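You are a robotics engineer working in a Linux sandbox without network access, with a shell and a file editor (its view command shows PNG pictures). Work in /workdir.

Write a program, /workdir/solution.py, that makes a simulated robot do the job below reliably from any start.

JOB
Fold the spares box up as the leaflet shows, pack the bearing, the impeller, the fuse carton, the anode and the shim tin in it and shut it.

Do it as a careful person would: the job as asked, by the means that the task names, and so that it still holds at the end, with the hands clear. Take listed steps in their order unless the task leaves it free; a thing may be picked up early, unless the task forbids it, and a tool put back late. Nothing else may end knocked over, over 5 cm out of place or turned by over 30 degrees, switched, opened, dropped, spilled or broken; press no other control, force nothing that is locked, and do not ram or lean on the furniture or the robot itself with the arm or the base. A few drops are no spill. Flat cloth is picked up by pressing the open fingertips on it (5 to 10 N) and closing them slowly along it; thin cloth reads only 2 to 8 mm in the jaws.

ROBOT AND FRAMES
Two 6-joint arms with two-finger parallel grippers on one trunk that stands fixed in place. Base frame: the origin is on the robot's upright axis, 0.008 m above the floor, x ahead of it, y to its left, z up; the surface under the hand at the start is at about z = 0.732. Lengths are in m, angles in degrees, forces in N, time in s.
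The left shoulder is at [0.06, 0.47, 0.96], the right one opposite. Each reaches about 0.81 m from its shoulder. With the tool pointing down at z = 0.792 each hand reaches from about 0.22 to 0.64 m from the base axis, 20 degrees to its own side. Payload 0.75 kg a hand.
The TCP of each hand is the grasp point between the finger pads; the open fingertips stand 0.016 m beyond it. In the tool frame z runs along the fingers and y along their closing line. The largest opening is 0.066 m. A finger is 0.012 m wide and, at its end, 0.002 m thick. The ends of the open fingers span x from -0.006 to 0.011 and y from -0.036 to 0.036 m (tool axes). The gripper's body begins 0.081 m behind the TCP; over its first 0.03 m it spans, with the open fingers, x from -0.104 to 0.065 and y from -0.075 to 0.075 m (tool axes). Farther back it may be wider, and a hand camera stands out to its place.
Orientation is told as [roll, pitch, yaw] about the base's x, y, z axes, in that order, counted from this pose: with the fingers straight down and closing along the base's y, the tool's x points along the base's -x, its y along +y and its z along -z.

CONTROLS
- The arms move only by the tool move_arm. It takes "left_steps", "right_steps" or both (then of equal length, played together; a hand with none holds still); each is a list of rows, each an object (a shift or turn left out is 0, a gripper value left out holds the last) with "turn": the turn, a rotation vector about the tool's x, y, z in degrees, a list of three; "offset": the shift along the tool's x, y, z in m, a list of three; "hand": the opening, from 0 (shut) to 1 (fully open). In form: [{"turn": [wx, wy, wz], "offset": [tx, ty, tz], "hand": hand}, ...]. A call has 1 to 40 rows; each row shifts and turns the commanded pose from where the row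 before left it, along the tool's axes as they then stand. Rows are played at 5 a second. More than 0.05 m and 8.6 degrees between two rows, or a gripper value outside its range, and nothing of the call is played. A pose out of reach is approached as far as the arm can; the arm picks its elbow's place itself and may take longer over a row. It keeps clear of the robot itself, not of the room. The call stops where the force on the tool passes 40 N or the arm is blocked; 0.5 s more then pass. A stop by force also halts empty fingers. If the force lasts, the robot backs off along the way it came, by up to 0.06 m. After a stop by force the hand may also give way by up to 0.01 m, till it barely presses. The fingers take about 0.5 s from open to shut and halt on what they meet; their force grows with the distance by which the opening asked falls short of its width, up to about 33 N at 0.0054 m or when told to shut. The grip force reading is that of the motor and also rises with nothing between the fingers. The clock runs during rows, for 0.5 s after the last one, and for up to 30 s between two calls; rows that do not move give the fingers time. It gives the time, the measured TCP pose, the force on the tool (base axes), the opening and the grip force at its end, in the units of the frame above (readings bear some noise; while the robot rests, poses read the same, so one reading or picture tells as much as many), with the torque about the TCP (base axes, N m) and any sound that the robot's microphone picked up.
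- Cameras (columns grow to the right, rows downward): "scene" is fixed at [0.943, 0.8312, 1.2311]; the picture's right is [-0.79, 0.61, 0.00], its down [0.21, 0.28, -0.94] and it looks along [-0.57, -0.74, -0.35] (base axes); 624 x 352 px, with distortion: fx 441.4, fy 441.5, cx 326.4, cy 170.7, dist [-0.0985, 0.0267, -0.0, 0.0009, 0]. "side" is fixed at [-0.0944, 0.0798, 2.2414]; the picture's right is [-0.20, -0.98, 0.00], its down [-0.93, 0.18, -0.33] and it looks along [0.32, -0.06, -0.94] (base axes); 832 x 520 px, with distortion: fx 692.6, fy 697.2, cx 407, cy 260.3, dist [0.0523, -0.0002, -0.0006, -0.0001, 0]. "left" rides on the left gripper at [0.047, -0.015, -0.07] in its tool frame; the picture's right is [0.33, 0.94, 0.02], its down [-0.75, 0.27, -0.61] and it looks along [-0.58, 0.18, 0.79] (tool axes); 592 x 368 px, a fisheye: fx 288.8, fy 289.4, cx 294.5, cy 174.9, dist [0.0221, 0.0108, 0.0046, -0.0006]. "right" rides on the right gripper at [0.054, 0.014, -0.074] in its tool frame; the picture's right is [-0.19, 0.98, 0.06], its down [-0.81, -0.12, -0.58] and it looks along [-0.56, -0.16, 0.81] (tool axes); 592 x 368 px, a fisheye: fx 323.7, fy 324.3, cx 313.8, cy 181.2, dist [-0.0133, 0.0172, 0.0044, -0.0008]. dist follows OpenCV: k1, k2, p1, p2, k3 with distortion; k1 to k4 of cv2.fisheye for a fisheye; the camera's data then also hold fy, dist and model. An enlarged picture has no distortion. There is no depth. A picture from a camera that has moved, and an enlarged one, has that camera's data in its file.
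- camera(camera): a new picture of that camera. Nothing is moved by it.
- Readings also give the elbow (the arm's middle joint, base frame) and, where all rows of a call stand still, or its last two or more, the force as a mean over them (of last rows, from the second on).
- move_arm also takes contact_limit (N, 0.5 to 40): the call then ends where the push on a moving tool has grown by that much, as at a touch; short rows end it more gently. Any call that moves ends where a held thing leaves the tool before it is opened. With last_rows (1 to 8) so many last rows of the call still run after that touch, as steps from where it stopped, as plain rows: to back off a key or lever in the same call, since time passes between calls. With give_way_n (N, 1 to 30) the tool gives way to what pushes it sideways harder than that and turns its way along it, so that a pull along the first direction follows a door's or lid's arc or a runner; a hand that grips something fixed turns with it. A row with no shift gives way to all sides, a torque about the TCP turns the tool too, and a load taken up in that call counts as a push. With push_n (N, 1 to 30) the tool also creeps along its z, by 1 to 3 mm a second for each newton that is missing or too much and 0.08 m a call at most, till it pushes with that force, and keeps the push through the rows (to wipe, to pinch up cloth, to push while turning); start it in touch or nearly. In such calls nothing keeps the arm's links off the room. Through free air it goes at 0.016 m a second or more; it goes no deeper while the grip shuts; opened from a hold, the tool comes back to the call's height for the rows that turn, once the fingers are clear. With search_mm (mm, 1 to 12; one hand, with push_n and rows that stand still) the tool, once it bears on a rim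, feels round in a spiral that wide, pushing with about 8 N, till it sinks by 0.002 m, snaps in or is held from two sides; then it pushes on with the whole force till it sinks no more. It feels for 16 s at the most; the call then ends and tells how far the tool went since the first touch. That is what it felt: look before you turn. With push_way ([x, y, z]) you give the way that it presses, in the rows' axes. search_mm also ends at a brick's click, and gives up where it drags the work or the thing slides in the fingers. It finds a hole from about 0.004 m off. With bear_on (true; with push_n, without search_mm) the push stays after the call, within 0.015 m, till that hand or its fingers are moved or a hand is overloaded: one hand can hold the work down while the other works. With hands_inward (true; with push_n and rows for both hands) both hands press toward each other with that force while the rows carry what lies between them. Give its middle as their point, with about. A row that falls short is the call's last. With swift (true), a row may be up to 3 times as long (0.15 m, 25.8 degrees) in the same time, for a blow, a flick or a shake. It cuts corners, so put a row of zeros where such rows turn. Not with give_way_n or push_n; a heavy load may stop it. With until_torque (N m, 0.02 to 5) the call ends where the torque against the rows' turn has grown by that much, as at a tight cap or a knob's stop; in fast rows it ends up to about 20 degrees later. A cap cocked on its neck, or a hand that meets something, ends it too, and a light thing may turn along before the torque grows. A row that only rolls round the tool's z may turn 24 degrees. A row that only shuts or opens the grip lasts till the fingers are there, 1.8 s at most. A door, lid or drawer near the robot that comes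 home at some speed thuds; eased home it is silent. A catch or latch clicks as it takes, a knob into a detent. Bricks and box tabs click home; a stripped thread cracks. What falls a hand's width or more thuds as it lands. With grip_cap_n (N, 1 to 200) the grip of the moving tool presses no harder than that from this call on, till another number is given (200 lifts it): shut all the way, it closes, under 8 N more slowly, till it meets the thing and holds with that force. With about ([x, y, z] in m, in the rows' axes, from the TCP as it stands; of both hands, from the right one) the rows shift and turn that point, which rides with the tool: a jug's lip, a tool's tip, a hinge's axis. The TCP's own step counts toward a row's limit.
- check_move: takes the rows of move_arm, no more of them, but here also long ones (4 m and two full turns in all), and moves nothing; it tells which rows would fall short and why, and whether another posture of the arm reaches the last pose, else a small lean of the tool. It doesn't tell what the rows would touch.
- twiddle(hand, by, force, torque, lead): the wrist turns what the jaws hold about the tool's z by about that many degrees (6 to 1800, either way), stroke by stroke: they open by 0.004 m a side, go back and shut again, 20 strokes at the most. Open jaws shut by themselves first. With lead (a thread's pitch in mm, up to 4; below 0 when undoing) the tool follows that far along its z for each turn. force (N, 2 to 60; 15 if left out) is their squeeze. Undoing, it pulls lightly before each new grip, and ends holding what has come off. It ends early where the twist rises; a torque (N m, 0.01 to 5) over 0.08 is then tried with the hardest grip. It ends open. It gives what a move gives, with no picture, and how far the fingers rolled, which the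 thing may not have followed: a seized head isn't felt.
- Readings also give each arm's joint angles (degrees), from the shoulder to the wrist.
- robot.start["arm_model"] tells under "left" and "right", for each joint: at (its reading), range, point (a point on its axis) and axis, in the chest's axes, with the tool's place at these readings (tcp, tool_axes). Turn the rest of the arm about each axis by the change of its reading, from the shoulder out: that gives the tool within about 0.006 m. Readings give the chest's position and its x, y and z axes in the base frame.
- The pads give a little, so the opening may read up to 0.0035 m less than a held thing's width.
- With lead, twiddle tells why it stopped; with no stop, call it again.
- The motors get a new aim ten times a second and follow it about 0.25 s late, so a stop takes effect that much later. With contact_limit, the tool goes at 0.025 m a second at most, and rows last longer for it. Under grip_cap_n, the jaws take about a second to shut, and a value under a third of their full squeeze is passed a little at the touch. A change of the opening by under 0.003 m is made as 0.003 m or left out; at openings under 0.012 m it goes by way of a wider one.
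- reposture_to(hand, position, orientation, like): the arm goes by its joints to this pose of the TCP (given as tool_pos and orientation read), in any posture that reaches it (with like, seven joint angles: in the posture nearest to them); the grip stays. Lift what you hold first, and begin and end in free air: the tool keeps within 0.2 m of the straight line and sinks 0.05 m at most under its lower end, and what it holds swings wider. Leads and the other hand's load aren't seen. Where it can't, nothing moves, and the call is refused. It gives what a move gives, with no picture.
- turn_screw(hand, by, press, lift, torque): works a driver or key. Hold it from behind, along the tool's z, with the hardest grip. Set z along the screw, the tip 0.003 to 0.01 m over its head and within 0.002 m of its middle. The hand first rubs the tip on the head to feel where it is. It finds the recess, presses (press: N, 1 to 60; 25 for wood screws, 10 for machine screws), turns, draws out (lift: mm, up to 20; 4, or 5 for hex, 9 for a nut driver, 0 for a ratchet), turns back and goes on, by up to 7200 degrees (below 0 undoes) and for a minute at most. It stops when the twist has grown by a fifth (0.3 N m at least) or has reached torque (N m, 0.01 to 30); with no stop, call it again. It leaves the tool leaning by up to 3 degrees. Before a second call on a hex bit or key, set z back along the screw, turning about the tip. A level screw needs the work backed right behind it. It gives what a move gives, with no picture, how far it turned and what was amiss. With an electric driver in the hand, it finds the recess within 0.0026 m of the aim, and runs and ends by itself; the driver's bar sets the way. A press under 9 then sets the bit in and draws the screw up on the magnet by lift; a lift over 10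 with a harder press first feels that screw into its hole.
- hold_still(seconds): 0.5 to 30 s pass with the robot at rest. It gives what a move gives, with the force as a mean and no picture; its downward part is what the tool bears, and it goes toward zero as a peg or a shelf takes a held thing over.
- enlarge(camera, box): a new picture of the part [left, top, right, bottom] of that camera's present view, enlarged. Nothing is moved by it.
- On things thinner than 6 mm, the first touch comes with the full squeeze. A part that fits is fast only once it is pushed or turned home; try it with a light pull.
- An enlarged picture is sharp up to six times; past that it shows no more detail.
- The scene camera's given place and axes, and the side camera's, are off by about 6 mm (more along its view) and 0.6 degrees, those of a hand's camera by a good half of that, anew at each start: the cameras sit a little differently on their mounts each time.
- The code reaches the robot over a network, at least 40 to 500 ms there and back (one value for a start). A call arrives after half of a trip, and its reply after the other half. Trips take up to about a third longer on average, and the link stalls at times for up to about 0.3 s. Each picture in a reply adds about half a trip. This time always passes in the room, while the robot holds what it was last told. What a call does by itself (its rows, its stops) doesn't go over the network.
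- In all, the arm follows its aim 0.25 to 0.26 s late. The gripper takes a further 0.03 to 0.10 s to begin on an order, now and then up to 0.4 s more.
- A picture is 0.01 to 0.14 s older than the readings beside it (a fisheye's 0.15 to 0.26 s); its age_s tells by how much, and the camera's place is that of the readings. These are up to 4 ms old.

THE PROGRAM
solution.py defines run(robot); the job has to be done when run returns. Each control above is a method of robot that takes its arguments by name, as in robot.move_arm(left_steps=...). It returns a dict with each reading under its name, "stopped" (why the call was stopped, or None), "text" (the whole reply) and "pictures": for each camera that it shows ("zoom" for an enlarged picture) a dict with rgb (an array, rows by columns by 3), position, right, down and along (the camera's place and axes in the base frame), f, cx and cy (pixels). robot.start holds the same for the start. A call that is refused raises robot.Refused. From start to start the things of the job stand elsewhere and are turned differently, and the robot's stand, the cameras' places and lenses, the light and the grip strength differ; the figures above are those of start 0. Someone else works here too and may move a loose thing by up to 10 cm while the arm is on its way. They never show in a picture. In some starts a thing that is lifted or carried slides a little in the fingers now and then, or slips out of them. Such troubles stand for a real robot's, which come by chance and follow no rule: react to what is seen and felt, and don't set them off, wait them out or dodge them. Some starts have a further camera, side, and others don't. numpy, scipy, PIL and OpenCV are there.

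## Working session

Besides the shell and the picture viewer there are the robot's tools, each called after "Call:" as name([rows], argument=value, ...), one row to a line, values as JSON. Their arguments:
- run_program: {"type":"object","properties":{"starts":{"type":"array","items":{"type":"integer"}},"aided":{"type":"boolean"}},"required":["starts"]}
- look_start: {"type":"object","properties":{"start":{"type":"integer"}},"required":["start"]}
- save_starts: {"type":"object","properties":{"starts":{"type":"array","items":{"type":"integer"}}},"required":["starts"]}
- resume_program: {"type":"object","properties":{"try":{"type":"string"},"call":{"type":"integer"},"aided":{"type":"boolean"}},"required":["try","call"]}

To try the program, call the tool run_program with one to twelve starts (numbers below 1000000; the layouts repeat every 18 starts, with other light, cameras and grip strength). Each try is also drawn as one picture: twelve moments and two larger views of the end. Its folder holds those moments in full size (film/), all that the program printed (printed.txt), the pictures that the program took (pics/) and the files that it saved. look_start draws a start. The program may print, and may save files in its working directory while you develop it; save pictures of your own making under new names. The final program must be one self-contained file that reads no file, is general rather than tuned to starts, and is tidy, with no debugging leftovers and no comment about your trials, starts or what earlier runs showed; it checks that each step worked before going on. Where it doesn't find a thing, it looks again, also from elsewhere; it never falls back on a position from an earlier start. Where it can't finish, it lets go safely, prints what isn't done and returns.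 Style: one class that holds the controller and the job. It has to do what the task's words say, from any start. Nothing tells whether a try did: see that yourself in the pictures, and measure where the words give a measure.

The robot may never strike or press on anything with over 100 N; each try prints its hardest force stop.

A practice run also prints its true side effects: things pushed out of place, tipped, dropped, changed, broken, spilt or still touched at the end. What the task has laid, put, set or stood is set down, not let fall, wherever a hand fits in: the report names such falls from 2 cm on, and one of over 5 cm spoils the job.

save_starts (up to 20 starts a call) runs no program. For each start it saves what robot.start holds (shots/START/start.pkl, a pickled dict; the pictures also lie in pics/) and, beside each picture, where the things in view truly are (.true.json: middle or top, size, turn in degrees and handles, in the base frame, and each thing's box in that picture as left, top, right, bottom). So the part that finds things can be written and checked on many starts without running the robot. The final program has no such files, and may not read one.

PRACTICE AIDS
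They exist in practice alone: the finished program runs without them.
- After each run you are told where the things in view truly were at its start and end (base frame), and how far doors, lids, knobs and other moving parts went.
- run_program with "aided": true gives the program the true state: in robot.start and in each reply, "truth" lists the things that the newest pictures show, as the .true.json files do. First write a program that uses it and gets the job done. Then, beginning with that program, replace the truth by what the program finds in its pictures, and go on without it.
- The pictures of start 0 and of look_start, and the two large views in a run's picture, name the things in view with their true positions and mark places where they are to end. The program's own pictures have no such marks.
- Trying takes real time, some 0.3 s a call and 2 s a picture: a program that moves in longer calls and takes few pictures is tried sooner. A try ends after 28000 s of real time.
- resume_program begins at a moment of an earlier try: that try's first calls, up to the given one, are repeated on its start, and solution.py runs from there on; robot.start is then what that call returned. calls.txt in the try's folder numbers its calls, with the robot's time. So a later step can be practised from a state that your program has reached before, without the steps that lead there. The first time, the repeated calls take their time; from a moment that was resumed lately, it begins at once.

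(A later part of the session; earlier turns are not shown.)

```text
truly, at the start (base frame, m): spares box middle [0.415, 0.009, 0.738], turned 35.0 degrees; bearing middle [0.433, 0.349, 0.747], turned 124.0 degrees; spares box inside top [0.414, 0.011, 0.74], turned 35.0 degrees; impeller middle [0.564, -0.253, 0.747], turned -74.0 degrees; fuse carton middle [0.646, -0.128, 0.747], turned 37.0 degrees; anode middle [0.257, 0.433, 0.746], turned -125.0 degrees; shim tin middle [0.657, -0.245, 0.747], turned -173.0 degrees; spares box right lid wing middle [0.383, 0.245, 0.738], turned to 0.0 degrees (shut 90.0, open 0.0); spares box right back ear middle [0.452, 0.166, 0.738], turned to 0.0 degrees (shut 90.0, open 0.0); spares box lid middle [0.294, 0.178, 0.738], turned to 0.0 degrees (shut 90.0, open 0.0); spares box back wall middle [0.353, 0.096, 0.738], turned to -0.0 degrees (shut 90.0, open 0.0); spares box left front ear middle [0.378, -0.148, 0.738], turned to -0.0 degrees (shut 90.0, open 0.0); spares box lid flap middle [0.238, 0.257, 0.738], turned to 0.0 degrees (shut 90.0, open 0.0); spares box left side middle [0.316, -0.061, 0.738], turned to 0.0 degrees (shut 90.0, open 0.0); spares box right side middle [0.513, 0.08, 0.738], turned to 0.0 degrees (shut 90.0, open 0.0); spares box left lid wing middle [0.202, 0.116, 0.738], turned to 0.0 degrees (shut 90.0, open 0.0)
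truly, at the end (base frame, m): spares box middle [0.433, -0.072, 0.738], turned 7.0 degrees; bearing middle [0.385, -0.044, 0.75], turned 4.0 degrees; spares box inside top [0.433, -0.07, 0.74], turned 7.0 degrees; impeller middle [0.383, -0.116, 0.75], turned -38.0 degrees; fuse carton middle [0.486, -0.097, 0.75], turned -37.0 degrees; anode middle [0.483, -0.036, 0.749], turned -68.0 degrees; shim tin middle [0.428, -0.07, 0.75], turned 147.0 degrees; spares box left front ear middle [0.377, -0.158, 0.763], turned to 89.6 degrees (shut 90.0, open 0.0); spares box wall top middle [0.444, -0.15, 0.787], turned to 89.0 degrees (shut 90.0, open 0.0); spares box front wall middle [0.444, -0.153, 0.763], turned to 89.4 degrees (shut 90.0, open 0.0); spares box inner wall middle [0.443, -0.146, 0.763], turned to 90.1 degrees (shut 90.0, open 0.0); spares box lid flap middle [0.442, -0.142, 0.767], turned to 87.0 degrees (shut 90.0, open 0.0); spares box left side middle [0.337, -0.084, 0.763], turned to 89.2 degrees (shut 90.0, open 0.0); spares box left lid wing middle [0.344, -0.08, 0.768], turned to 96.2 degrees (shut 90.0, open 0.0); spares box right front ear middle [0.51, -0.141, 0.762], turned to 89.6 degrees (shut 90.0, open 0.0); spares box lid middle [0.432, -0.065, 0.787], turned to 92.6 degrees (shut 90.0, open 0.0)
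truly, parts that move: spares box right lid wing turns from 90 (shut) to 0 (open) degrees: 0 at the start, 0 to 172 on the way, 95.9 at the end; spares box right back ear turns from 90 (shut) to 0 (open) degrees: 0 at the start, -17 to 172 on the way, 89.7 at the end; spares box lid turns from 90 (shut) to 0 (open) degrees: 0 at the start, -3 to 92.6 on the way, 92.6 at the end; spares box back wall turns from 90 (shut) to 0 (open) degrees: -0 at the start, -0 to 90.9 on the way, 87.5 at the end; spares box left front ear turns from 90 (shut) to 0 (open) degrees: -0 at the start, -24.6 to 172 on the way, 89.6 at the end; spares box lid flap turns from 90 (shut) to 0 (open) degrees: 0 at the start, -39.9 to 109.7 on the way, 87 at the end; spares box left side turns from 90 (shut) to 0 (open) degrees: 0 at the start, 0 to 145.3 on the way, 89.2 at the end; spares box right side turns from 90 (shut) to 0 (open) degrees: 0 at the start, 0 to 142.5 on the way, 90.4 at the end
The box is packed and shut.

start 310: the program ran to its end; ended at 1783 s after 597 calls; force stops 0; side effects: none; picture: runs/092_start310/film.png
truly, at the start (base frame, m): spares box middle [0.326, -0.084, 0.735], turned 3.0 degrees; bearing middle [0.323, -0.407, 0.744], turned 136.0 degrees; spares box inside top [0.326, -0.083, 0.737], turned 3.0 degrees; impeller middle [0.401, -0.387, 0.744], turned 66.0 degrees; fuse carton middle [0.491, -0.451, 0.744], turned -120.0 degrees; anode middle [0.455, 0.272, 0.743], turned -22.0 degrees; shim tin middle [0.552, 0.155, 0.744], turned -145.0 degrees; spares box inner wall middle [0.333, -0.246, 0.735], turned to -0.0 degrees (shut 90.0, open 0.0); spares box wall top middle [0.331, -0.219, 0.735], turned to -0.0 degrees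 (shut 90.0, open 0.0); spares box front wall middle [0.33, -0.191, 0.735], turned to -0.0 degrees (shut 90.0, open 0.0); spares box right front ear middle [0.451, -0.187, 0.735], turned to -0.0 degrees (shut 90.0, open 0.0); spares box back wall middle [0.321, 0.022, 0.735], turned to -0.0 degrees (shut 90.0, open 0.0); spares box left back ear middle [0.2, 0.016, 0.735], turned to 0.0 degrees (shut 90.0, open 0.0); leaflet middle [0.585, -0.143, 0.866], turned -93.0 degrees; spares box lid middle [0.317, 0.123, 0.735], turned to 0.0 degrees (shut 90.0, open 0.0); spares box left front ear middle [0.209, -0.197, 0.735], turned to -0.0 degrees (shut 90.0, open 0.0)
truly, at the end (base frame, m): spares box middle [0.353, -0.008, 0.735], turned -5.0 degrees; bearing middle [0.3, -0.034, 0.747], turned 145.0 degrees; spares box inside top [0.353, -0.006, 0.737], turned -5.0 degrees; impeller middle [0.399, -0.044, 0.747], turned 40.0 degrees; fuse carton middle [0.305, 0.033, 0.747], turned -50.0 degrees; anode middle [0.349, -0.007, 0.746], turned -5.0 degrees; shim tin middle [0.408, 0.023, 0.747], turned 38.0 degrees; spares box wall top middle [0.346, -0.086, 0.784], turned to 89.2 degrees (shut 90.0, open 0.0); spares box front wall middle [0.346, -0.089, 0.76], turned to 89.4 degrees (shut 90.0, open 0.0); spares box inner wall middle [0.346, -0.082, 0.76], turned to 89.9 degrees (shut 90.0, open 0.0); spares box lid flap middle [0.347, -0.078, 0.762], turned to 86.5 degrees (shut 90.0, open 0.0); spares box left back ear middle [0.292, 0.076, 0.759], turned to 89.8 degrees (shut 90.0, open 0.0); spares box right front ear middle [0.413, -0.092, 0.76], turned to 89.6 degrees (shut 90.0, open 0.0); spares box back wall middle [0.36, 0.074, 0.76], turned to 87.5 degrees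 (shut 90.0, open 0.0); leaflet middle [0.587, -0.143, 0.866], turned -93.0 degrees
truly, parts that move: spares box inner wall turns from 90 (shut) to 0 (open) degrees: -0 at the start, -0 to 111.6 on the way, 89.9 at the end; spares box wall top turns from 90 (shut) to 0 (open) degrees: -0 at the start, -0 to 98 on the way, 89.2 at the end; spares box front wall turns from 90 (shut) to 0 (open) degrees: -0 at the start, -1.9 to 91.4 on the way, 89.4 at the end; spares box right front ear turns from 90 (shut) to 0 (open) degrees: -0 at the start, -3.5 to 172 on the way, 89.6 at the end; spares box back wall turns from 90 (shut) to 0 (open) degrees: -0 at the start, -0 to 90.9 on the way, 87.5 at the end; spares box left back ear turns from 90 (shut) to 0 (open) degrees: 0 at the start, -31.3 to 172 on the way, 89.8 at the end; spares box lid turns from 90 (shut) to 0 (open) degrees: 0 at the start, -4.1 to 93.2 on the way, 93.2 at the end; spares box left front ear turns from 90 (shut) to 0 (open) degrees: -0 at the start, -31.4 to 172 on the way, 89.6 at the end
The box is packed and shut.

start 311: the program ran to its end; ended at 1752 s after 610 calls; force stops 0; side effects: none; picture: runs/092_start311/film.png
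truly, at the start (base frame, m): spares box middle [0.363, -0.234, 0.733], turned 7.0 degrees; bearing middle [0.649, -0.389, 0.742], turned 46.0 degrees; spares box inside top [0.363, -0.232, 0.735], turned 7.0 degrees; impeller middle [0.48, 0.186, 0.742], turned -111.0 degrees; fuse carton middle [0.401, 0.303, 0.742], turned 103.0 degrees; anode middle [0.519, -0.41, 0.741], turned -55.0 degrees; shim tin middle [0.447, -0.488, 0.742], turned 22.0 degrees; spares box inner wall middle [0.383, -0.394, 0.733], turned to -0.0 degrees (shut 90.0, open 0.0); spares box wall top middle [0.38, -0.367, 0.733], turned to -0.0 degrees (shut 90.0, open 0.0); spares box front wall middle [0.376, -0.339, 0.733], turned to -0.0 degrees (shut 90.0, open 0.0); spares box lid flap middle [0.326, 0.068, 0.733], turned to 0.0 degrees (shut 90.0, open 0.0); spares box lid middle [0.338, -0.028, 0.733], turned to 0.0 degrees (shut 90.0, open 0.0); spares box right front ear middle [0.497, -0.325, 0.733], turned to -0.0 degrees (shut 90.0, open 0.0); spares box right lid wing middle [0.447, -0.011, 0.733], turned to 0.0 degrees (shut 90.0, open 0.0); spares box left front ear middle [0.256, -0.355, 0.733], turned to -0.0 degrees (shut 90.0, open 0.0); spares box left lid wing middle [0.227, -0.039, 0.733], turned to 0.0 degrees (shut 90.0, open 0.0)
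truly, at the end (base frame, m): spares box middle [0.354, -0.096, 0.733], turned -9.0 degrees; bearing middle [0.304, -0.116, 0.745], turned -148.0 degrees; spares box inside top [0.354, -0.094, 0.735], turned -9.0 degrees; impeller middle [0.319, -0.052, 0.745], turned -84.0 degrees; fuse carton middle [0.411, -0.078, 0.745], turned -70.0 degrees; anode middle [0.403, -0.133, 0.744], turned -144.0 degrees; shim tin middle [0.357, -0.096, 0.745], turned -11.0 degrees; spares box wall top middle [0.341, -0.173, 0.782], turned to 89.8 degrees (shut 90.0, open 0.0); spares box front wall middle [0.341, -0.177, 0.758], turned to 89.4 degrees (shut 90.0, open 0.0); spares box inner wall middle [0.342, -0.17, 0.758], turned to 89.4 degrees (shut 90.0, open 0.0); spares box lid flap middle [0.342, -0.165, 0.762], turned to 87.1 degrees (shut 90.0, open 0.0); spares box left front ear middle [0.274, -0.162, 0.758], turned to 89.6 degrees (shut 90.0, open 0.0); spares box right front ear middle [0.407, -0.184, 0.757], turned to 89.6 degrees (shut 90.0, open 0.0); spares box lid middle [0.355, -0.089, 0.782], turned to 92.6 degrees (shut 90.0, open 0.0); spares box left lid wing middle [0.265, -0.077, 0.763], turned to 92.4 degrees (shut 90.0, open 0.0); spares box right lid wing middle [0.444, -0.107, 0.763], turned to 94.6 degrees (shut 90.0, open 0.0)
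truly, parts that move: spares box inner wall turns from 90 (shut) to 0 (open) degrees: -0 at the start, -1.1 to 109.9 on the way, 89.4 at the end; spares box wall top turns from 90 (shut) to 0 (open) degrees: -0 at the start, -0 to 97.1 on the way, 89.8 at the end; spares box front wall turns from 90 (shut) to 0 (open) degrees: -0 at the start, -0.1 to 91.3 on the way, 89.4 at the end; spares box lid flap turns from 90 (shut) to 0 (open) degrees: 0 at the start, -30.4 to 107.4 on the way, 87.1 at the end; spares box lid turns from 90 (shut) to 0 (open) degrees: 0 at the start, -2.3 to 92.6 on the way, 92.6 at the end; spares box right front ear turns from 90 (shut) to 0 (open) degrees: -0 at the start, -15 to 172 on the way, 89.6 at the end; spares box right lid wing turns from 90 (shut) to 0 (open) degrees: 0 at the start, 0 to 172 on the way, 94.6 at the end; spares box left front ear turns from 90 (shut) to 0 (open) degrees: -0 at the start, -39.5 to 172 on the way, 89.6 at the end
The box is packed and shut.
```

```bash
cd /workdir && cp solution.py solution_092.py && ls runs | tail -15 && ls runs/092_start301 runs/092_start301/film && cat runs/092_start301/printed.txt && wc -l solution.py
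```

```text
089_start56
090_start56
091_start56
092_start300
092_start301
092_start302
092_start303
092_start304
092_start305
092_start306
092_start307
092_start308
092_start309
092_start310
092_start311
runs/092_start301:
calls.txt
film
film.png
pics
printed.txt
solution.py

runs/092_start301/film:
00_0s.png
01_51s.png
02_92s.png
03_157s.png
04_259s.png
05_385s.png
06_599s.png
07_834s.png
08_1099s.png
09_1290s.png
10_1510s.png
11_1700s.png
Trouble: stopped in row 16 (left hand): the force on the tool passed its limit at 40 N (the readings are from after the stop); the commanded pose is now the measured one
The box is packed and shut.
1933 solution.py
```

View /workdir/runs/092_start301/film.png

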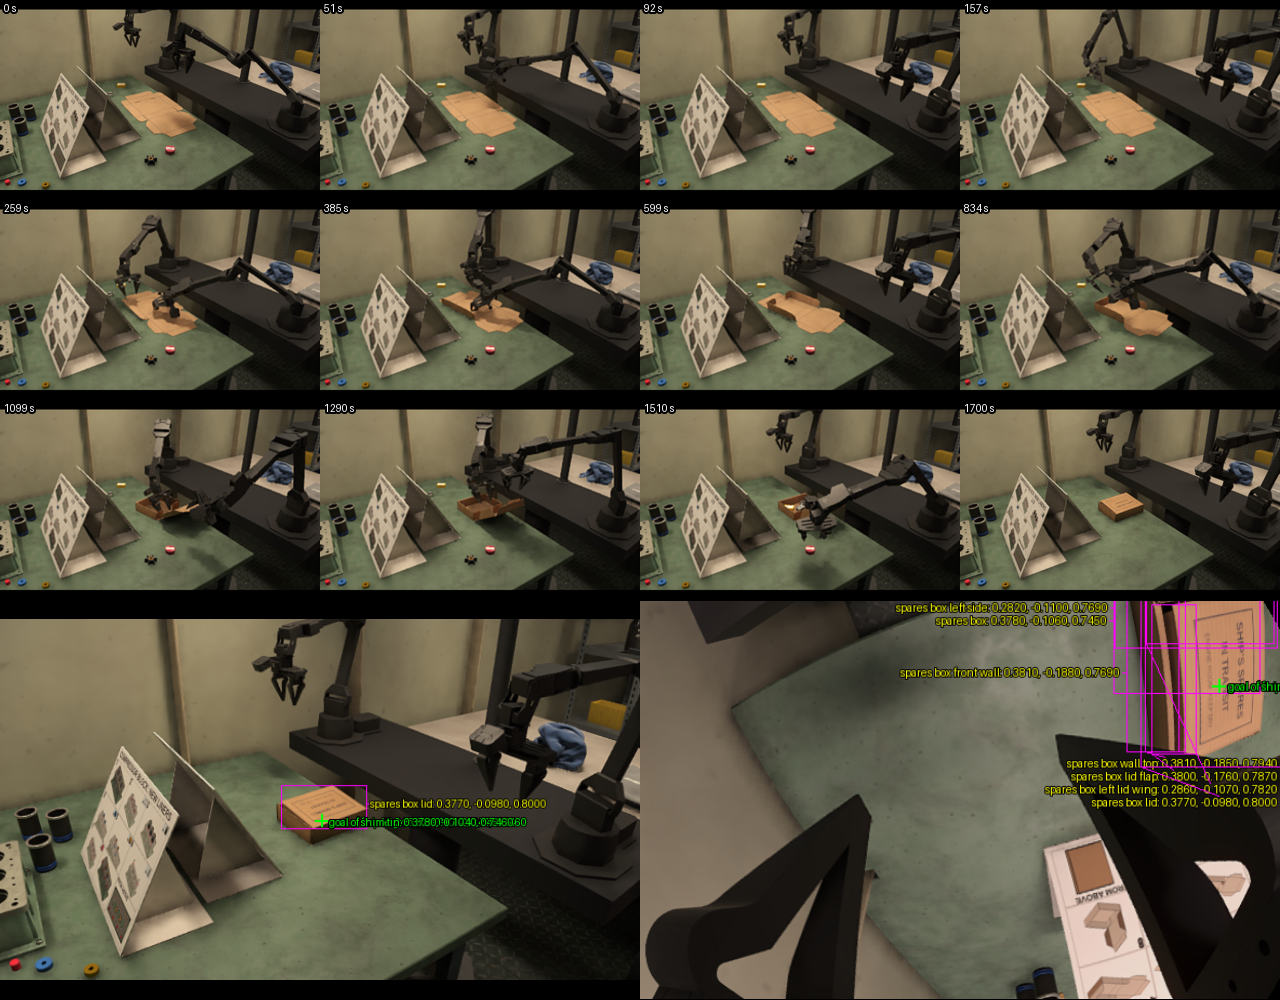

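```bash
cd /workdir && grep -n "def \|^class " src/e_job.py src/d_look.py src/b_motion.py src/c_see.py | head -200; grep -n "LID_\|SLOTS" src/*.py
```

```text
src/e_job.py:3:    def gaps(self, boxes, points=None):
src/e_job.py:10:    def passing_gaps(self, boxes, points=None):
src/e_job.py:17:    def overlaps(self, boxes):
src/e_job.py:21:    def off_leaflet(self, boxes):
src/e_job.py:27:    def route(self, move):
src/e_job.py:32:    def stroke_costs(self, boxes, stage):
src/e_job.py:38:    def place_costs(self, boxes, stage, gap):
src/e_job.py:48:    def best_place(self, stage, gap):
src/e_job.py:61:    def set_aside(self, name, box):
src/e_job.py:72:    def make_room(self, stage, gap=35):
src/e_job.py:91:    def begin(self, panel, *others):
src/e_job.py:96:    def fetch_blank(self):
src/e_job.py:103:    def drag(self, move):
src/e_job.py:115:    def carry(self, move):
src/e_job.py:141:    def hold(self, hand, paths, force=22):
src/e_job.py:153:    def take_wall(self, move=np.eye(4)):
src/e_job.py:161:    def take_sheet(self, hand=LEFT):
src/e_job.py:164:    def feel_height(self, hand, path, expected):
src/e_job.py:173:    def load_offset(self, hand, panel, force):
src/e_job.py:178:    def lift_edge(self, hand, panel, upright, limits):
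src/e_job.py:199:    def prise(self, panel, least):
src/e_job.py:214:    def fold_side(self, g):
src/e_job.py:235:    def fold_ear(self, g, hand):
src/e_job.py:253:    def raise_front_wall(self):
src/e_job.py:267:    def roll_front_wall(self):
src/e_job.py:287:    def latch_tabs(self, path, openings):
src/e_job.py:295:    def rock_wall(self, on):
src/e_job.py:301:    def seat_tabs(self):
src/e_job.py:309:    def lock_front_wall(self):
src/e_job.py:319:    def raise_back_wall(self):
src/e_job.py:349:    def open_lid(self):
src/e_job.py:352:    def look_at_lid(self, expected):
src/e_job.py:355:    def fold_wing(self, g):
src/e_job.py:380:    def fold_flap(self):
src/e_job.py:396:    def plan_transfer(self, name, targets):
src/e_job.py:422:    def lookout(self, hand, start):
src/e_job.py:429:    def follow(self, picture, name, start):
src/e_job.py:442:    def approach(self, name, targets):
src/e_job.py:467:    def transfer(self, name, targets):
src/e_job.py:493:    def pack(self, name):
src/e_job.py:510:    def shut(self):
src/e_job.py:523:    def tip_lid(self):
src/e_job.py:533:    def tuck_flap(self):
src/e_job.py:554:    def let_go(self):
src/e_job.py:566:    def steps(self):
src/e_job.py:568:        def both(task, step, *hand):
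src/e_job.py:583:    def attempt(self, step, *arguments):
src/e_job.py:598:    def report(self, trouble):
src/e_job.py:601:    def work(self):
src/e_job.py:610:def run(robot):
src/d_look.py:1:    def view(self, hand, points, direction, distance):
src/d_look.py:23:    def fit_box(self, pictures, names, gates):
src/d_look.py:27:        def model(x):
src/d_look.py:40:    def scan_angle(self, pictures, name):
src/d_look.py:58:    def estimate(self, pictures, expected):
src/d_look.py:73:    def look(self, hand, expected=None):
src/d_look.py:90:    def on_top(self, points, margin=0):
src/d_look.py:97:    def detect(self, picture, shape):
src/d_look.py:120:    def spot(self, pictures, name, expected=None):
src/d_look.py:130:    def seek(self, names, near, pictures=()):
src/b_motion.py:1:class SparesBox:
src/b_motion.py:4:    def __init__(self, robot):
src/b_motion.py:25:    def call(self, name, **arguments):
src/b_motion.py:32:    def opening(self, hand):
src/b_motion.py:35:    def read_pose(self, hand):
src/b_motion.py:40:    def true_joints(self, hand):
src/b_motion.py:43:    def postures(self, hand, poses):
src/b_motion.py:47:    def reached(self, hand):
src/b_motion.py:50:    def aimed(self, hand):
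src/b_motion.py:53:    def command(self, hand, q):
src/b_motion.py:56:    def anchor(self, hand, q):
src/b_motion.py:66:    def rows_to(self, hand, command, opening):
src/b_motion.py:75:    def play(self, hand, path, openings=None, **options):
src/b_motion.py:112:    def can_follow(self, hand, path):
src/b_motion.py:115:    def go(self, hand, poses, openings=None, step=12, **options):
src/b_motion.py:131:    def grip(self, hand, opening, force=200):
src/b_motion.py:135:    def give(self, hand):
src/b_motion.py:139:    def deflection(self, hand):
src/b_motion.py:143:    def set_press(self, hand, force):
src/b_motion.py:147:    def press(self, hand, force):
src/b_motion.py:157:    def rise(self, hand, height, opening=None):
src/b_motion.py:170:    def joint_room(self, hand, q):
src/b_motion.py:174:    def scene_distance(self, points):
src/b_motion.py:181:    def room(self, hand, q, opening=JAWS, alone=True, off_box=False, loaded=False):
src/b_motion.py:199:    def gap_to_other(self, hand, centres, radii):
src/b_motion.py:203:    def margins(self, hand, paths, boxes, opening=JAWS, **context):
src/b_motion.py:209:    def merits(self, hand, paths, boxes, opening=JAWS, **context):
src/b_motion.py:212:    def choose(self, hand, paths, opening=JAWS):
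src/b_motion.py:223:    def choose_hand(self, paths):
src/b_motion.py:227:    def travel(self, hand, pose, opening=JAWS):
src/b_motion.py:248:    def park(self, hand):
src/c_see.py:3:    def snap(self, hand):
src/c_see.py:13:    def camera(self, picture):
src/c_see.py:17:    def fingers(self, picture):
src/c_see.py:28:    def tints(picture):
src/c_see.py:33:    def learn_colours(self, pictures):
src/c_see.py:50:    def label(self, picture):
src/c_see.py:70:    def from_above(self, picture, image, points):
src/c_see.py:73:    def search(self, evidence, template, angles, cell):
src/c_see.py:88:    def search_blank(self, pictures):
src/c_see.py:90:        def evidence(points):
src/c_see.py:93:        def template(points):
src/c_see.py:99:    def locate_camera(self, picture, blanks):
src/c_see.py:109:    def fingertips(self, pictures):
src/c_see.py:122:    def calibrate(self, pictures, tips=()):
src/c_see.py:127:        def misses(x):
src/c_see.py:143:    def calibration_poses(self, hand, taken, count):
src/c_see.py:167:    def find_leaflet(self, pictures):
src/c_see.py:169:        def evidence(points):
src/c_see.py:178:        def template(points):
src/c_see.py:185:    def find_table(self, pictures):
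src/c_see.py:191:    def find_furniture(self, pictures):
src/c_see.py:197:    def scout(self):
src/c_see.py:219:    def survey(self):
src/a_head.py:260:TAB_SLOTS = np.vstack([rim(np.array([(g * x, y, z) for z in (-1.5, 1.5) for x, y in
src/a_strokes.py:25:LID_PAT = variants(lambda lean, heading: tool(0, -58, [100, 49], 0, lean, heading), (-10, 0), (-90, 90))
src/a_strokes.py:173:LID_PUSH = np.array([(15, 0, 200, 72), (17, 0, 140, 72), (30, 0, 135, 76), (50, 2, 115, 70), (70, 4, 90, 62),
src/a_strokes.py:179:    back, lid, lever, lean = LID_PUSH.T
src/a_strokes.py:257:SLOTS = at([50, -50, 50, -50, 0], [35, 35, -32, -32, 1], 1.5)
src/d_look.py:51:            fixed = np.vstack([stretches(picture["view"], self.angles, ~moving), apply(picture["view"], TAB_SLOTS)])
src/e_job.py:497:        slots = SLOTS[:-1] if SPARES[name][0].length > 54 else SLOTS  # the middle is too tight for a long spare
src/e_job.py:499:        targets = np.array(free or [SLOTS[-1]])
src/e_job.py:516:        above, on = self.choose(RIGHT, LID_PAT)
src/e_job.py:530:        self.go(LEFT, push, np.interp(LID_PUSH[:, 0], [30, 70], [0, JAWS]), grip_cap_n=200)
```

View /workdir/runs/092_start303/film.png

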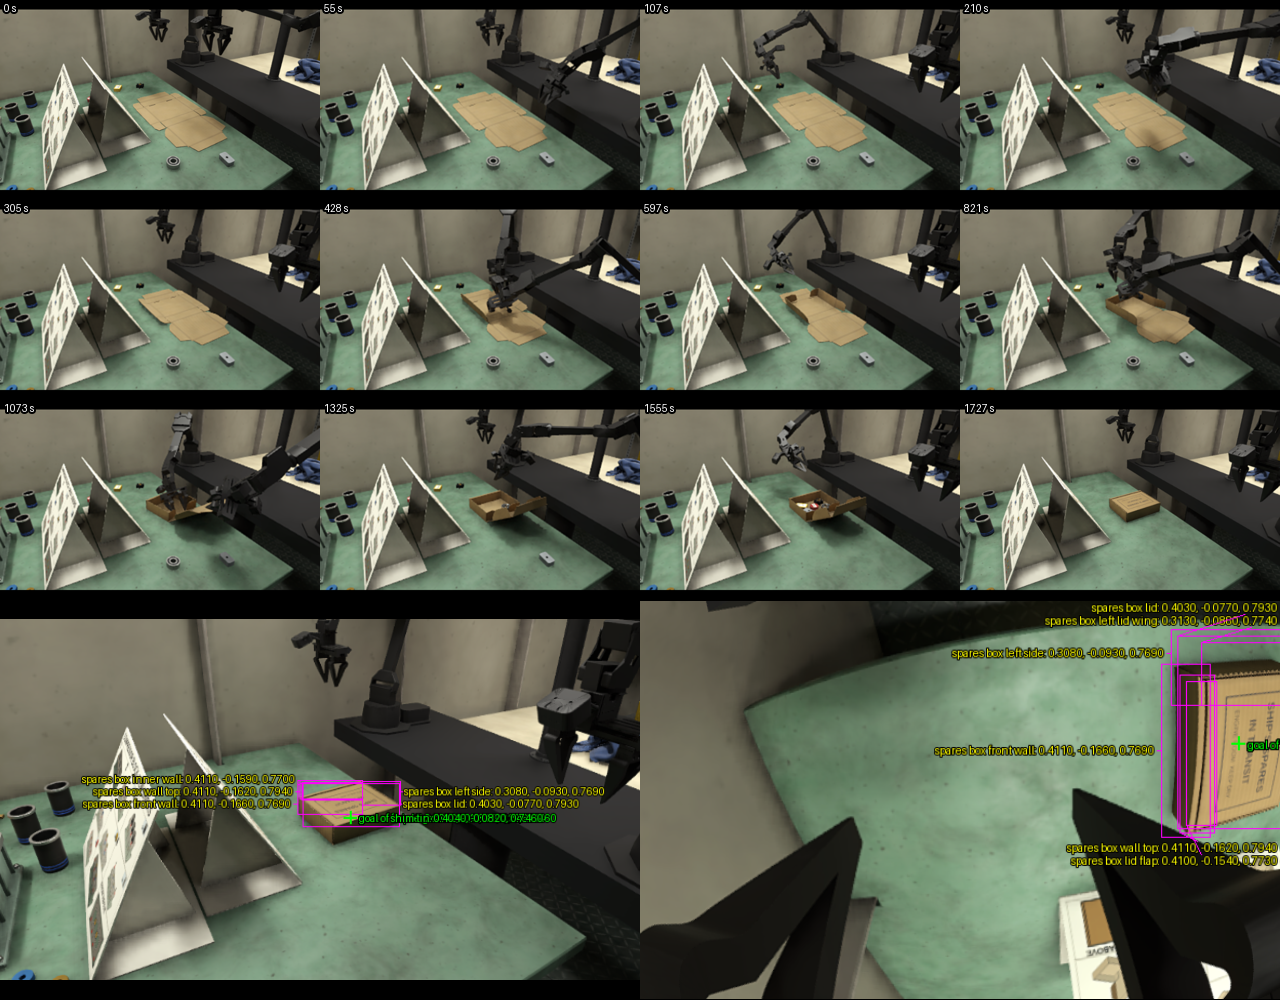

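```bash
cd /workdir && sed -n 393,612p src/e_job.py; sed -n 165,262p src/a_strokes.py
```

```text
    # ------------------------------------------------------------ packing and shutting

    def plan_transfer(self, name, targets):
        """The merit, hand, width, grasp and last pose with which a spare is best taken to one of these places."""
        (length, width, _, period, _), place = self.shapes[name], self.spares.pop(name)
        above, plans = at(z=np.array([8, 60])), []
        for hand, pitch, span in product(HANDS, PITCHES, {width, length}):
            squares = range(90 * (span > width), 360, period)
            headings, skews, rolls = np.array(list(product(squares, (0, 8, -8, 16, -16), (0, 8, -8, 16, -16)))).T
            starts = inv(self.box) @ place @ grasp(headings + skews, pitch, rolls)
            if self.joint_room(hand, self.postures(hand, self.box @ starts)).max() < -60 and plans:
                continue
            rooms = self.margins(hand, above @ starts[:, None], self.box, min(span + 26, JAWS), off_box=True)
            rooms = np.interp(rooms, [-500, 2, 12, 25], [-1500, 2, 12, 12.2])
            rooms -= .6 * np.abs(rolls) + .6 * np.abs(skews) * (period > 20)
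            nearest_first = np.argsort(norm((self.box @ targets)[:, :3, 3] - SHOULDER[hand]))
            laid = (targets[nearest_first, None] @ rz(np.arange(0, 360, 15))).reshape(-1, 4, 4)
            ends = laid @ grasp(0, pitch)
            fits = self.margins(hand, above @ ends[:, None], self.box, span + 6, off_box=True)
            halves = apply(laid @ rz(90 * (span > width)), [(g * (length - width) / 2, 0, 0) for g in SIDES])
            for other in self.packed.values():
                fits = np.minimum(fits, norm(halves - other[:3, 3]).min(1) - width / 2 - 27)
            fits = np.interp(fits, [-500, -2, 5, 25], [-1500, -3, 7.5, 8]) - 4.5 * (np.arange(len(ends)) // 24)
            merit = rooms.max() + fits.max() - abs(pitch) / 8 - 12 * (span > width)
            plans.append((merit, hand, span, starts[rooms.argmax()], ends[fits.argmax()]))
        self.spares[name] = place
        return max(plans, key=lambda plan: plan[0])

    def lookout(self, hand, start):
        """A pose short of a grasp, tilted if need be, from which the camera looks down on the spare."""
        poses = at(z=12) @ start @ ry([0, 14, -14]) @ at(z=70)
        heights = (poses @ self.lenses[hand]["seat"])[:, 2, 3]
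        merits = np.minimum(self.merits(hand, poses[:, None], self.box, off_box=True), (heights - 100) / 3)
        return poses[merits.clip(max=0).argmax()]

    def follow(self, picture, name, start):
        """The grasp corrected by what a picture shows of the spare, or None if that is no longer there."""
        place, shape = self.spares.pop(name), self.shapes[name]
        if not self.spot([picture], name, place) or self.shapes[name][:3] != shape[:3]:
            return None
        shift, own = inv(place) @ self.spares[name], inv(self.box) @ place
        angle = ((yaw(shift) + shape.period / 2) % shape.period - shape.period / 2) * (shape.period > 20)
        if norm(shift[:3, 3]) > 10 or abs(angle) > 10:
            return None
        if self.camera(picture)[2, 3] - self.box[2, 3] < 80:  # too flat a view to measure by
            return start
        return own @ at(*shift[:3, 3]) @ rz(angle) @ inv(own) @ start

    def approach(self, name, targets):
        """Bring the open jaws just over a spare, following it if it is moved meanwhile; gives the plan that then holds."""
        place, missed = self.box, []
        for _ in range(5):
            require(name in self.spares or self.seek([name], place), f"the {name} is not to be seen")
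            _, hand, span, start, end = self.plan_transfer(name, targets)
            self.park(OTHER[hand])
            self.travel(hand, self.lookout(hand, start))
            place, picture = self.spares[name], self.label(self.snap(hand))
            for other, known in self.spares.items():
                if other != name and norm((known - place)[:2, 3]) < 180:
                    self.spot([picture], other, known)
            start = self.follow(picture, name, start)
            if start is not None:
                place = self.spares[name]
                self.go(hand, at(z=self.shapes[name].height + 6) @ start, min(span + 26, JAWS), step=20, grip_cap_n=200)
                closer = self.follow(self.label(self.snap(hand)), name, start)
                if closer is not None:
                    return hand, span, closer, end
                if any(norm((place - earlier)[:2, 3]) < 6 for earlier in missed):
                    return hand, span, start, end  # it has not moved; the hand's shadow hides it
                missed.append(place)
            self.rise(hand, 75)
        raise RuntimeError(f"the {name} does not stay in sight")

    def transfer(self, name, targets):
        """Pick a spare up and set it down at one of these places of the box frame; gives the hand that did it."""
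        hand, span, start, end = self.approach(name, targets)
        start = at(*(self.aimed(hand) - self.reached(hand))[:2, 3]) @ start
        self.spares.pop(name, None)
        try:
            self.go(hand, start)
            self.go(hand, at(z=np.clip((start - self.reached(hand))[2, 3], -8, 0)) @ start)
            width = self.grip(hand, 0, SQUEEZE[name])
            require(span - 16 < width < span + 9, f"the {name} is not in the jaws")
            self.load = name
            self.go(hand, at(z=32) @ start)
            self.travel(hand, at(z=72) @ end, None)
            self.go(hand, [at(z=12) @ end, at(z=-2) @ end])
            require(self.opening(hand) > width - 12, f"the {name} has slipped out")
        except RuntimeError:
            self.upset.add(name)
            self.let_go()
            self.seek([name], self.box @ self.aimed(hand))
            raise
        self.load = None
        self.grip(hand, self.opening(hand) + 9)
        self.go(hand, [end @ at(z=12), at(z=65) @ end], step=20)
        self.spares[name] = at(*(self.box @ end @ at(z=7))[:2, 3], self.box[2, 3])
        return hand

    def pack(self, name):
        self.let_go()
        if not self.packed or self.gaps(self.box).min(initial=99) < 45:
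            self.make_room("lid", gap=75)
        slots = SLOTS[:-1] if SPARES[name][0].length > 54 else SLOTS  # the middle is too tight for a long spare
        free = [slot for slot in slots if all(norm((slot - other)[:2, 3]) > 45 for other in self.packed.values())]
        targets = np.array(free or [SLOTS[-1]])
        if name in self.spares and self.plan_transfer(name, targets)[0] < -10:
            self.set_aside(name, self.box)  # no grasp that reaches it where it lies has room in the box
        hand = self.transfer(name, targets)
        if not self.spot(self.look(hand), name, self.spares[name]):
            self.seek([name], self.box)
        place = inv(self.box) @ self.spares[name]
        require((np.abs(place[:2, 3]) < (85, 70)).all(), f"the {name} is not in the box")
        self.packed[name] = place
        del self.spares[name]

    def shut(self):
        if self.angles["back wall"] + self.angles["lid"] < 168:
            self.begin("lid", "back wall", "flap")
            self.seat_tabs()  # carrying the box by its front wall draws them up a little
            self.tip_lid()
            self.tuck_flap()
        above, on = self.choose(RIGHT, LID_PAT)
        self.travel(RIGHT, above)
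        self.go(RIGHT, on)
        self.rise(RIGHT, 110)
        self.look(RIGHT, SHUT)
        require(self.angles["back wall"] + self.angles["lid"] > 174, "the lid has not stayed down")

    def tip_lid(self):
        """The left hand brings the lid over the box and stays there, while the right one keeps the box from sliding."""
        push, back = self.choose(LEFT, lid_push(), 30), self.choose(RIGHT, BACKSTOP)
        self.travel(RIGHT, back[0])
        self.go(RIGHT, back[1])
        self.travel(LEFT, at(0, 60, 10) @ push[0], 0)
        self.angles.update(AJAR)
        self.go(LEFT, push, np.interp(LID_PUSH[:, 0], [30, 70], [0, JAWS]), grip_cap_n=200)
        self.go(RIGHT, back[0], step=20)

    def tuck_flap(self):
        tuck, openings = flap_tuck()
        self.busy, self.angles["back wall"] = LEFT, 90
        try:
            self.look(RIGHT, {"flap": self.angles["flap"], "lid": 58})
            require(self.angles["back wall"] + self.angles["lid"] > 130, "the lid has not come over")
            tuck = self.choose(RIGHT, tuck, 45)
            self.travel(RIGHT, tuck[0], openings[0])
            self.go(RIGHT, tuck[1:6], openings[1:6], step=5, grip_cap_n=200)
            self.go(LEFT, at(0, 4) @ self.aimed(LEFT))  # the back wall leans back, so the flap clears the front one
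            self.go(RIGHT, tuck[6:], openings[6:], step=5)
        finally:
            self.busy = None
            self.angles.update(AJAR)
            self.go(LEFT, at(0, [20, 110], [40, 70]) @ self.aimed(LEFT))
        self.rise(RIGHT, 110)
        self.look(RIGHT, SHUT)
        require(self.angles["back wall"] + self.angles["lid"] > 168, "the flap has not gone in")

    # ------------------------------------------------------------ the job

    def let_go(self):
        """Set down a spare that is held, open both hands and take them out of the box."""
        self.busy, load, self.load = None, self.load, None
        for hand in HANDS:
            self.set_press(hand, 0)
            if load and 15 < self.opening(hand) < 60:
                with suppress(RuntimeError):
                    self.go(hand, at(z=5 - self.aimed(hand)[2, 3]) @ self.aimed(hand), contact_limit=18)
            if load or self.opening(hand) < 22 or self.reply[hand + "_grip_force"] > 2:
                self.grip(hand, self.opening(hand) + 24)
            self.rise(hand, 75)

    def steps(self):
        """What is to be done, and how."""
        def both(task, step, *hand):
            return [(task.format(name), step, g, *hand) for g, name in SIDES.items()]

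        return [("find the blank", self.fetch_blank),
                *both("fold up the {} side", self.fold_side),
                *both("fold in the {} front ear", self.fold_ear, RIGHT),
                ("raise the front wall", self.raise_front_wall),
                ("roll the front wall over and lock its tabs", self.lock_front_wall),
                *both("fold in the {} back ear", self.fold_ear, LEFT),
                ("raise the back wall", self.raise_back_wall),
                *both("fold in the {} wing", self.fold_wing),
                ("fold in the flap", self.fold_flap),
                *[("pack the " + name, self.pack, name) for name in SPARES],
                ("shut the lid", self.shut)]

    def attempt(self, step, *arguments):
        """Try a step a few times, looking at the box anew after each failure."""
        for retry in range(5):
            try:
                if retry:
                    self.let_go()
                if retry and self.surveyed:
                    self.look(LEFT if "lid" in self.loose else RIGHT)
                self.loose = []
                step(*arguments)
                return True
            except (RuntimeError, self.robot.Refused) as trouble:
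                self.report(trouble)
        return False

    def report(self, trouble):
        print("Trouble:", trouble)

    def work(self):
        steps = self.steps()
        while steps and self.attempt(*steps[0][1:]):
            steps.pop(0)
        for action in (self.let_go, lambda: self.park(RIGHT), lambda: self.park(LEFT)):
            self.attempt(action)
        print("Not done: " + "; ".join(step[0] for step in steps) if steps else "The box is packed and shut.")


def run(robot):
    SparesBox(robot).work()

    """The jaws take the flap by its faces and turn it in, letting the lid sink meanwhile."""
    angles = np.array([start, start, 25, 40, 60, 80, 95, 108, 85, 55, 55])
    sunk = np.array([0, 0, .1, .2, .3, .4, .45, .5, .3, 0, 0])
    frames = lid_frame(back * (1 - sunk), lid) @ at(0, 283.8) @ rx(angles)
    return variants(lambda x, heading: frames @ tool(x, np.r_[65, [14] * 9, 65], 0, 0, 90, heading), (0, 30, -30), (0, 180))


# Angles of back wall and lid, how far from its crease the upper finger pushes the lid, and the hand's lean.
LID_PUSH = np.array([(15, 0, 200, 72), (17, 0, 140, 72), (30, 0, 135, 76), (50, 2, 115, 70), (70, 4, 90, 62),
                     (90, 6, 62, 55), (92, 25, 57, 53), (92, 45, 55, 50), (92, 62, 56, 37)])


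def lid_push():
    """The upper finger raises the lid and tips it over the box; the lower one ends behind the back wall."""
    back, lid, lever, lean = LID_PUSH.T
    tips = (lid_frame(back, lid) @ at(0, 130.9 + lever, -3))[:, :3, 3].T
    opening = np.interp(back, [30, 70], [0, JAWS])
    return variants(lambda x, heading: at(x) @ tool(*tips, 0, lean, heading, -opening / 2 * cos(heading)),
                    (0, 30, -30), (0, 180))


# Slope of the lid, angle of the flap, the lower finger's place on it, and an allowance for the arm's give.
FLAP_TUCK = np.array([(44, 45, 29, 0), (32, 48, 29, 0), (22, 53, 29, 0), (22, 65, 29, 2), (22, 80, 29, 5), (21, 95, 29, 9),
                      (19, 104, 29, 12), (15, 104, 29, 12), (10.5, 102, 29, 12), (10, 65, 29, 4), (8, 30, 40, 0),
                      (4, 5, 40, 0), (0, -8, 40, 0)])


def flap_tuck():
    """With a fingertip on either side of the flap's crease, the jaws bend it in and take it down behind the front wall.

    The openings are given as well.
    """
    slope, angle, lever, give = FLAP_TUCK.T
    crease = at(0, give) @ lid_frame(88, 92 - slope) @ at(0, 283.8)
    upper, lower = (crease @ at(0, -20, -1.5))[:, :3, 3], (crease @ rx(angle) @ at(0, lever, -1.5))[:, :3, 3]
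    openings, lean = norm(upper - lower), -atan2(*(upper - lower).T[:0:-1])
    return variants(lambda heading: tool(*upper.T, 0, lean, heading, openings / 2 * cos(heading)), (0, 180)), openings


def stages():
    """For each panel in turn, the strokes that fold it: each as the jaws' opening and the variants for either hand."""
    needs, lid = {}, lid_frame(30, 2)
    for g, name in SIDES.items():
        needs[name + " side"] = [(JAWS, dict.fromkeys(HANDS, straddle(name + " side"))),
                                 (JAWS, {hand: side_sweep(g, end) for hand, end in ENDS.items()}),
                                 *[(JAWS, {hand: side_pin(g, end)}) for hand, end in ENDS.items()]]
    needs["near side"].append((JAWS, dict.fromkeys(HANDS, side_grip((20, -20, 35, -35), (45, 0)))))
    for hand, ear in ((RIGHT, " front ear"), (LEFT, " back ear")):
        pin = JAWS, {OTHER[hand]: PINS[OTHER[hand]]}
        for g, name in SIDES.items():
            needs[name + ear] = [(JAWS, {hand: ear_sweep(g, ENDS[hand])}), (45, {hand: ear_pinch(g, ENDS[hand])}), pin]
        if hand == RIGHT:
            needs["front wall"] = [(JAWS, {RIGHT: straddle("wall top")}), (40, {RIGHT: wall_lift()}), pin]
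            needs["inner wall"] = [(JAWS, {RIGHT: roll_over()}), (JAWS, {LEFT: side_grip()})]
    needs["back wall"] = [(30, {LEFT: lid_lift()}), (30, {RIGHT: wall_grip()})]
    for g, name in SIDES.items():
        needs[name + " wing"] = [(20, {LEFT: wing_lift(g, lid)}), (30, {LEFT: wing_pinch(g, lid)}), (JAWS, {RIGHT: BACK_PIN})]
    needs["flap"] = [(20, {LEFT: flap_fold(30, 2, 0)}), (JAWS, {RIGHT: BACK_PIN})]
    needs["lid"] = [(30, {LEFT: lid_push()}), (45, {RIGHT: flap_tuck()[0]}), (JAWS, {RIGHT: BACKSTOP}),
                    *[(50, {hand: variants(lambda x, heading: tool(0, 0, [8, 70], x, 22 * end, heading), (0, -12), (90, -90))})
                      for hand, end in ENDS.items()]]
    return needs


STAGES = stages()


# ---------------------------------------------------------------- the spares

# A way in which a spare may lie: its size, the least turn that leaves it the same to the jaws, and its top face
# as rounded bars (half length, half width, corner radius, direction, tint) painted over each other.
Shape = namedtuple("Shape", "length width height period face")


def discs(*layers):
    return [(radius, radius, radius, 0, tint) for radius, tint in layers]


# Tints as logarithms: brightness, red against green, blue against green.
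STEEL, RUBBER, YELLOW, RED, HOLE, GROUND = ((.35, .13, .12), (-.75, .14, .1), (.25, .25, -.55), (-.3, .78, .08),
                                            (-1.4, .15, -.1), (-.1, .06, -.04))
# The upright shape comes first. The impeller is taken by the tips of two vanes, since a finger jams between vanes.
SPARES = {"bearing": [Shape(47, 47, 20, 20, discs((23.5, STEEL), (19.5, RUBBER), (13.5, STEEL), (10, RUBBER)))],
          "impeller": [Shape(52, 52, 20, 60, [(26, 2.3, 2, direction, RUBBER) for direction in (30, 90, 150)]
                             + discs((15, RUBBER), (9, YELLOW), (5.5, HOLE)))],
          "fuse carton": [Shape(56, 38, 20, 180, [(28, 19, 1, 0, YELLOW), (23, 13.5, 1, 0, STEEL)]),
                          Shape(56, 38, 20, 180, [(28, 19, 1, 0, YELLOW)]),
                          Shape(56, 20, 38, 180, [(28, 10, 1, 0, YELLOW)])],
          "anode": [Shape(52, 30, 20, 180, [(26, 15, 5, 0, STEEL)] + discs((4, HOLE)))],
          "shim tin": [Shape(44, 44, 20, 20, discs((22, RED)) + [(17.5, 7.5, 1, 0, STEEL)]),
                       Shape(44, 44, 20, 20, discs((22, RED)))]}
SQUEEZE = {"bearing": 25, "impeller": 10, "fuse carton": 5, "anode": 25, "shim tin": 14}
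SLOTS = at([50, -50, 50, -50, 0], [35, 35, -32, -32, 1], 1.5)
PITCHES = np.array([0, 12, -12, 24, -24, 35, -35, 45, -45, 53, -53])


def likeness(image, weights, shape, angle, cell, foot):
    """How well a spare, turned by that angle, matches a map of tints at each of its cells; 1 at best.
```

```bash
cd /workdir && tail -60 runs/092_start301/calls.txt | cut -c1-260; ls runs/092_start301/pics | tail -12; cat dev/pc
```

```text
564 1514.9 s move_arm
565 1516.9 s move_arm
566 1518.3 s move_arm
567 1524.2 s move_arm
568 1526.2 s move_arm
569 1527.2 s move_arm
570 1528.8 s move_arm
571 1534.6 s move_arm
572 1534.6 s camera
573 1539.3 s move_arm
574 1539.4 s camera
575 1543.3 s move_arm
576 1543.3 s camera
577 1560.1 s move_arm
578 1561.5 s move_arm
579 1562.3 s move_arm
580 1563.1 s move_arm
581 1564.7 s move_arm
582 1568.0 s move_arm
583 1568.3 s camera
584 1573.3 s move_arm
585 1573.5 s camera
586 1577.9 s move_arm
587 1578.0 s camera
588 1584.1 s move_arm
589 1585.7 s move_arm
590 1592.0 s move_arm
591 1599.6 s move_arm
592 1600.8 s move_arm
593 1602.4 s move_arm
594 1610.2 s move_arm
595 1610.3 s camera
596 1616.8 s move_arm
597 1616.8 s camera
598 1622.7 s move_arm
599 1622.8 s camera
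600 1636.8 s move_arm
601 1642.1 s move_arm
602 1643.1 s move_arm
603 1647.7 s move_arm
604 1650.7 s move_arm
605 1652.1 s move_arm
606 1656.4 s move_arm
607 1656.5 s camera
608 1662.1 s move_arm
609 1662.2 s camera
610 1666.6 s move_arm
611 1666.7 s camera
612 1673.0 s move_arm
613 1674.6 s move_arm
614 1676.2 s move_arm
615 1677.4 s reposture_to
616 1680.0 s move_arm
617 1680.1 s camera
618 1685.2 s move_arm
619 1685.2 s camera
620 1690.3 s move_arm
621 1690.4 s camera
622 1695.7 s move_arm
623 1700.0 s move_arm
663_right.json
663_right.png
665_right.json
665_right.png
667_right.json
667_right.png
674_right.json
674_right.png
676_right.json
676_right.png
678_right.json
678_right.png
#!/usr/bin/env python3
"""pc RUNDIR call... : montage of the pictures taken at these calls"""
import cv2,numpy as np,glob,sys,os
d=glob.glob('/workdir/runs/'+sys.argv[1])[0]
calls=[int(l.split()[0]) for l in open(d+'/calls.txt') if l.split()[-1] in('camera','enlarge')]
fs=sorted((f for f in glob.glob(d+'/pics/*.png') if not os.path.basename(f).startswith('000')),key=lambda f:int(os.path.basename(f).split('_')[0]))
print(len(calls),len(fs))
m=dict(zip(calls,fs)); ims=[cv2.resize(cv2.imread(m[int(c)]),(592,368)) for c in sys.argv[2:]]; print([os.path.basename(m[int(c)]) for c in sys.argv[2:]])
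ims+=[ims[0]*0]*(len(ims)%2)
cv2.imwrite('/tmp/m.png',np.vstack([np.hstack(ims[k:k+2]) for k in range(0,len(ims),2)]))
```

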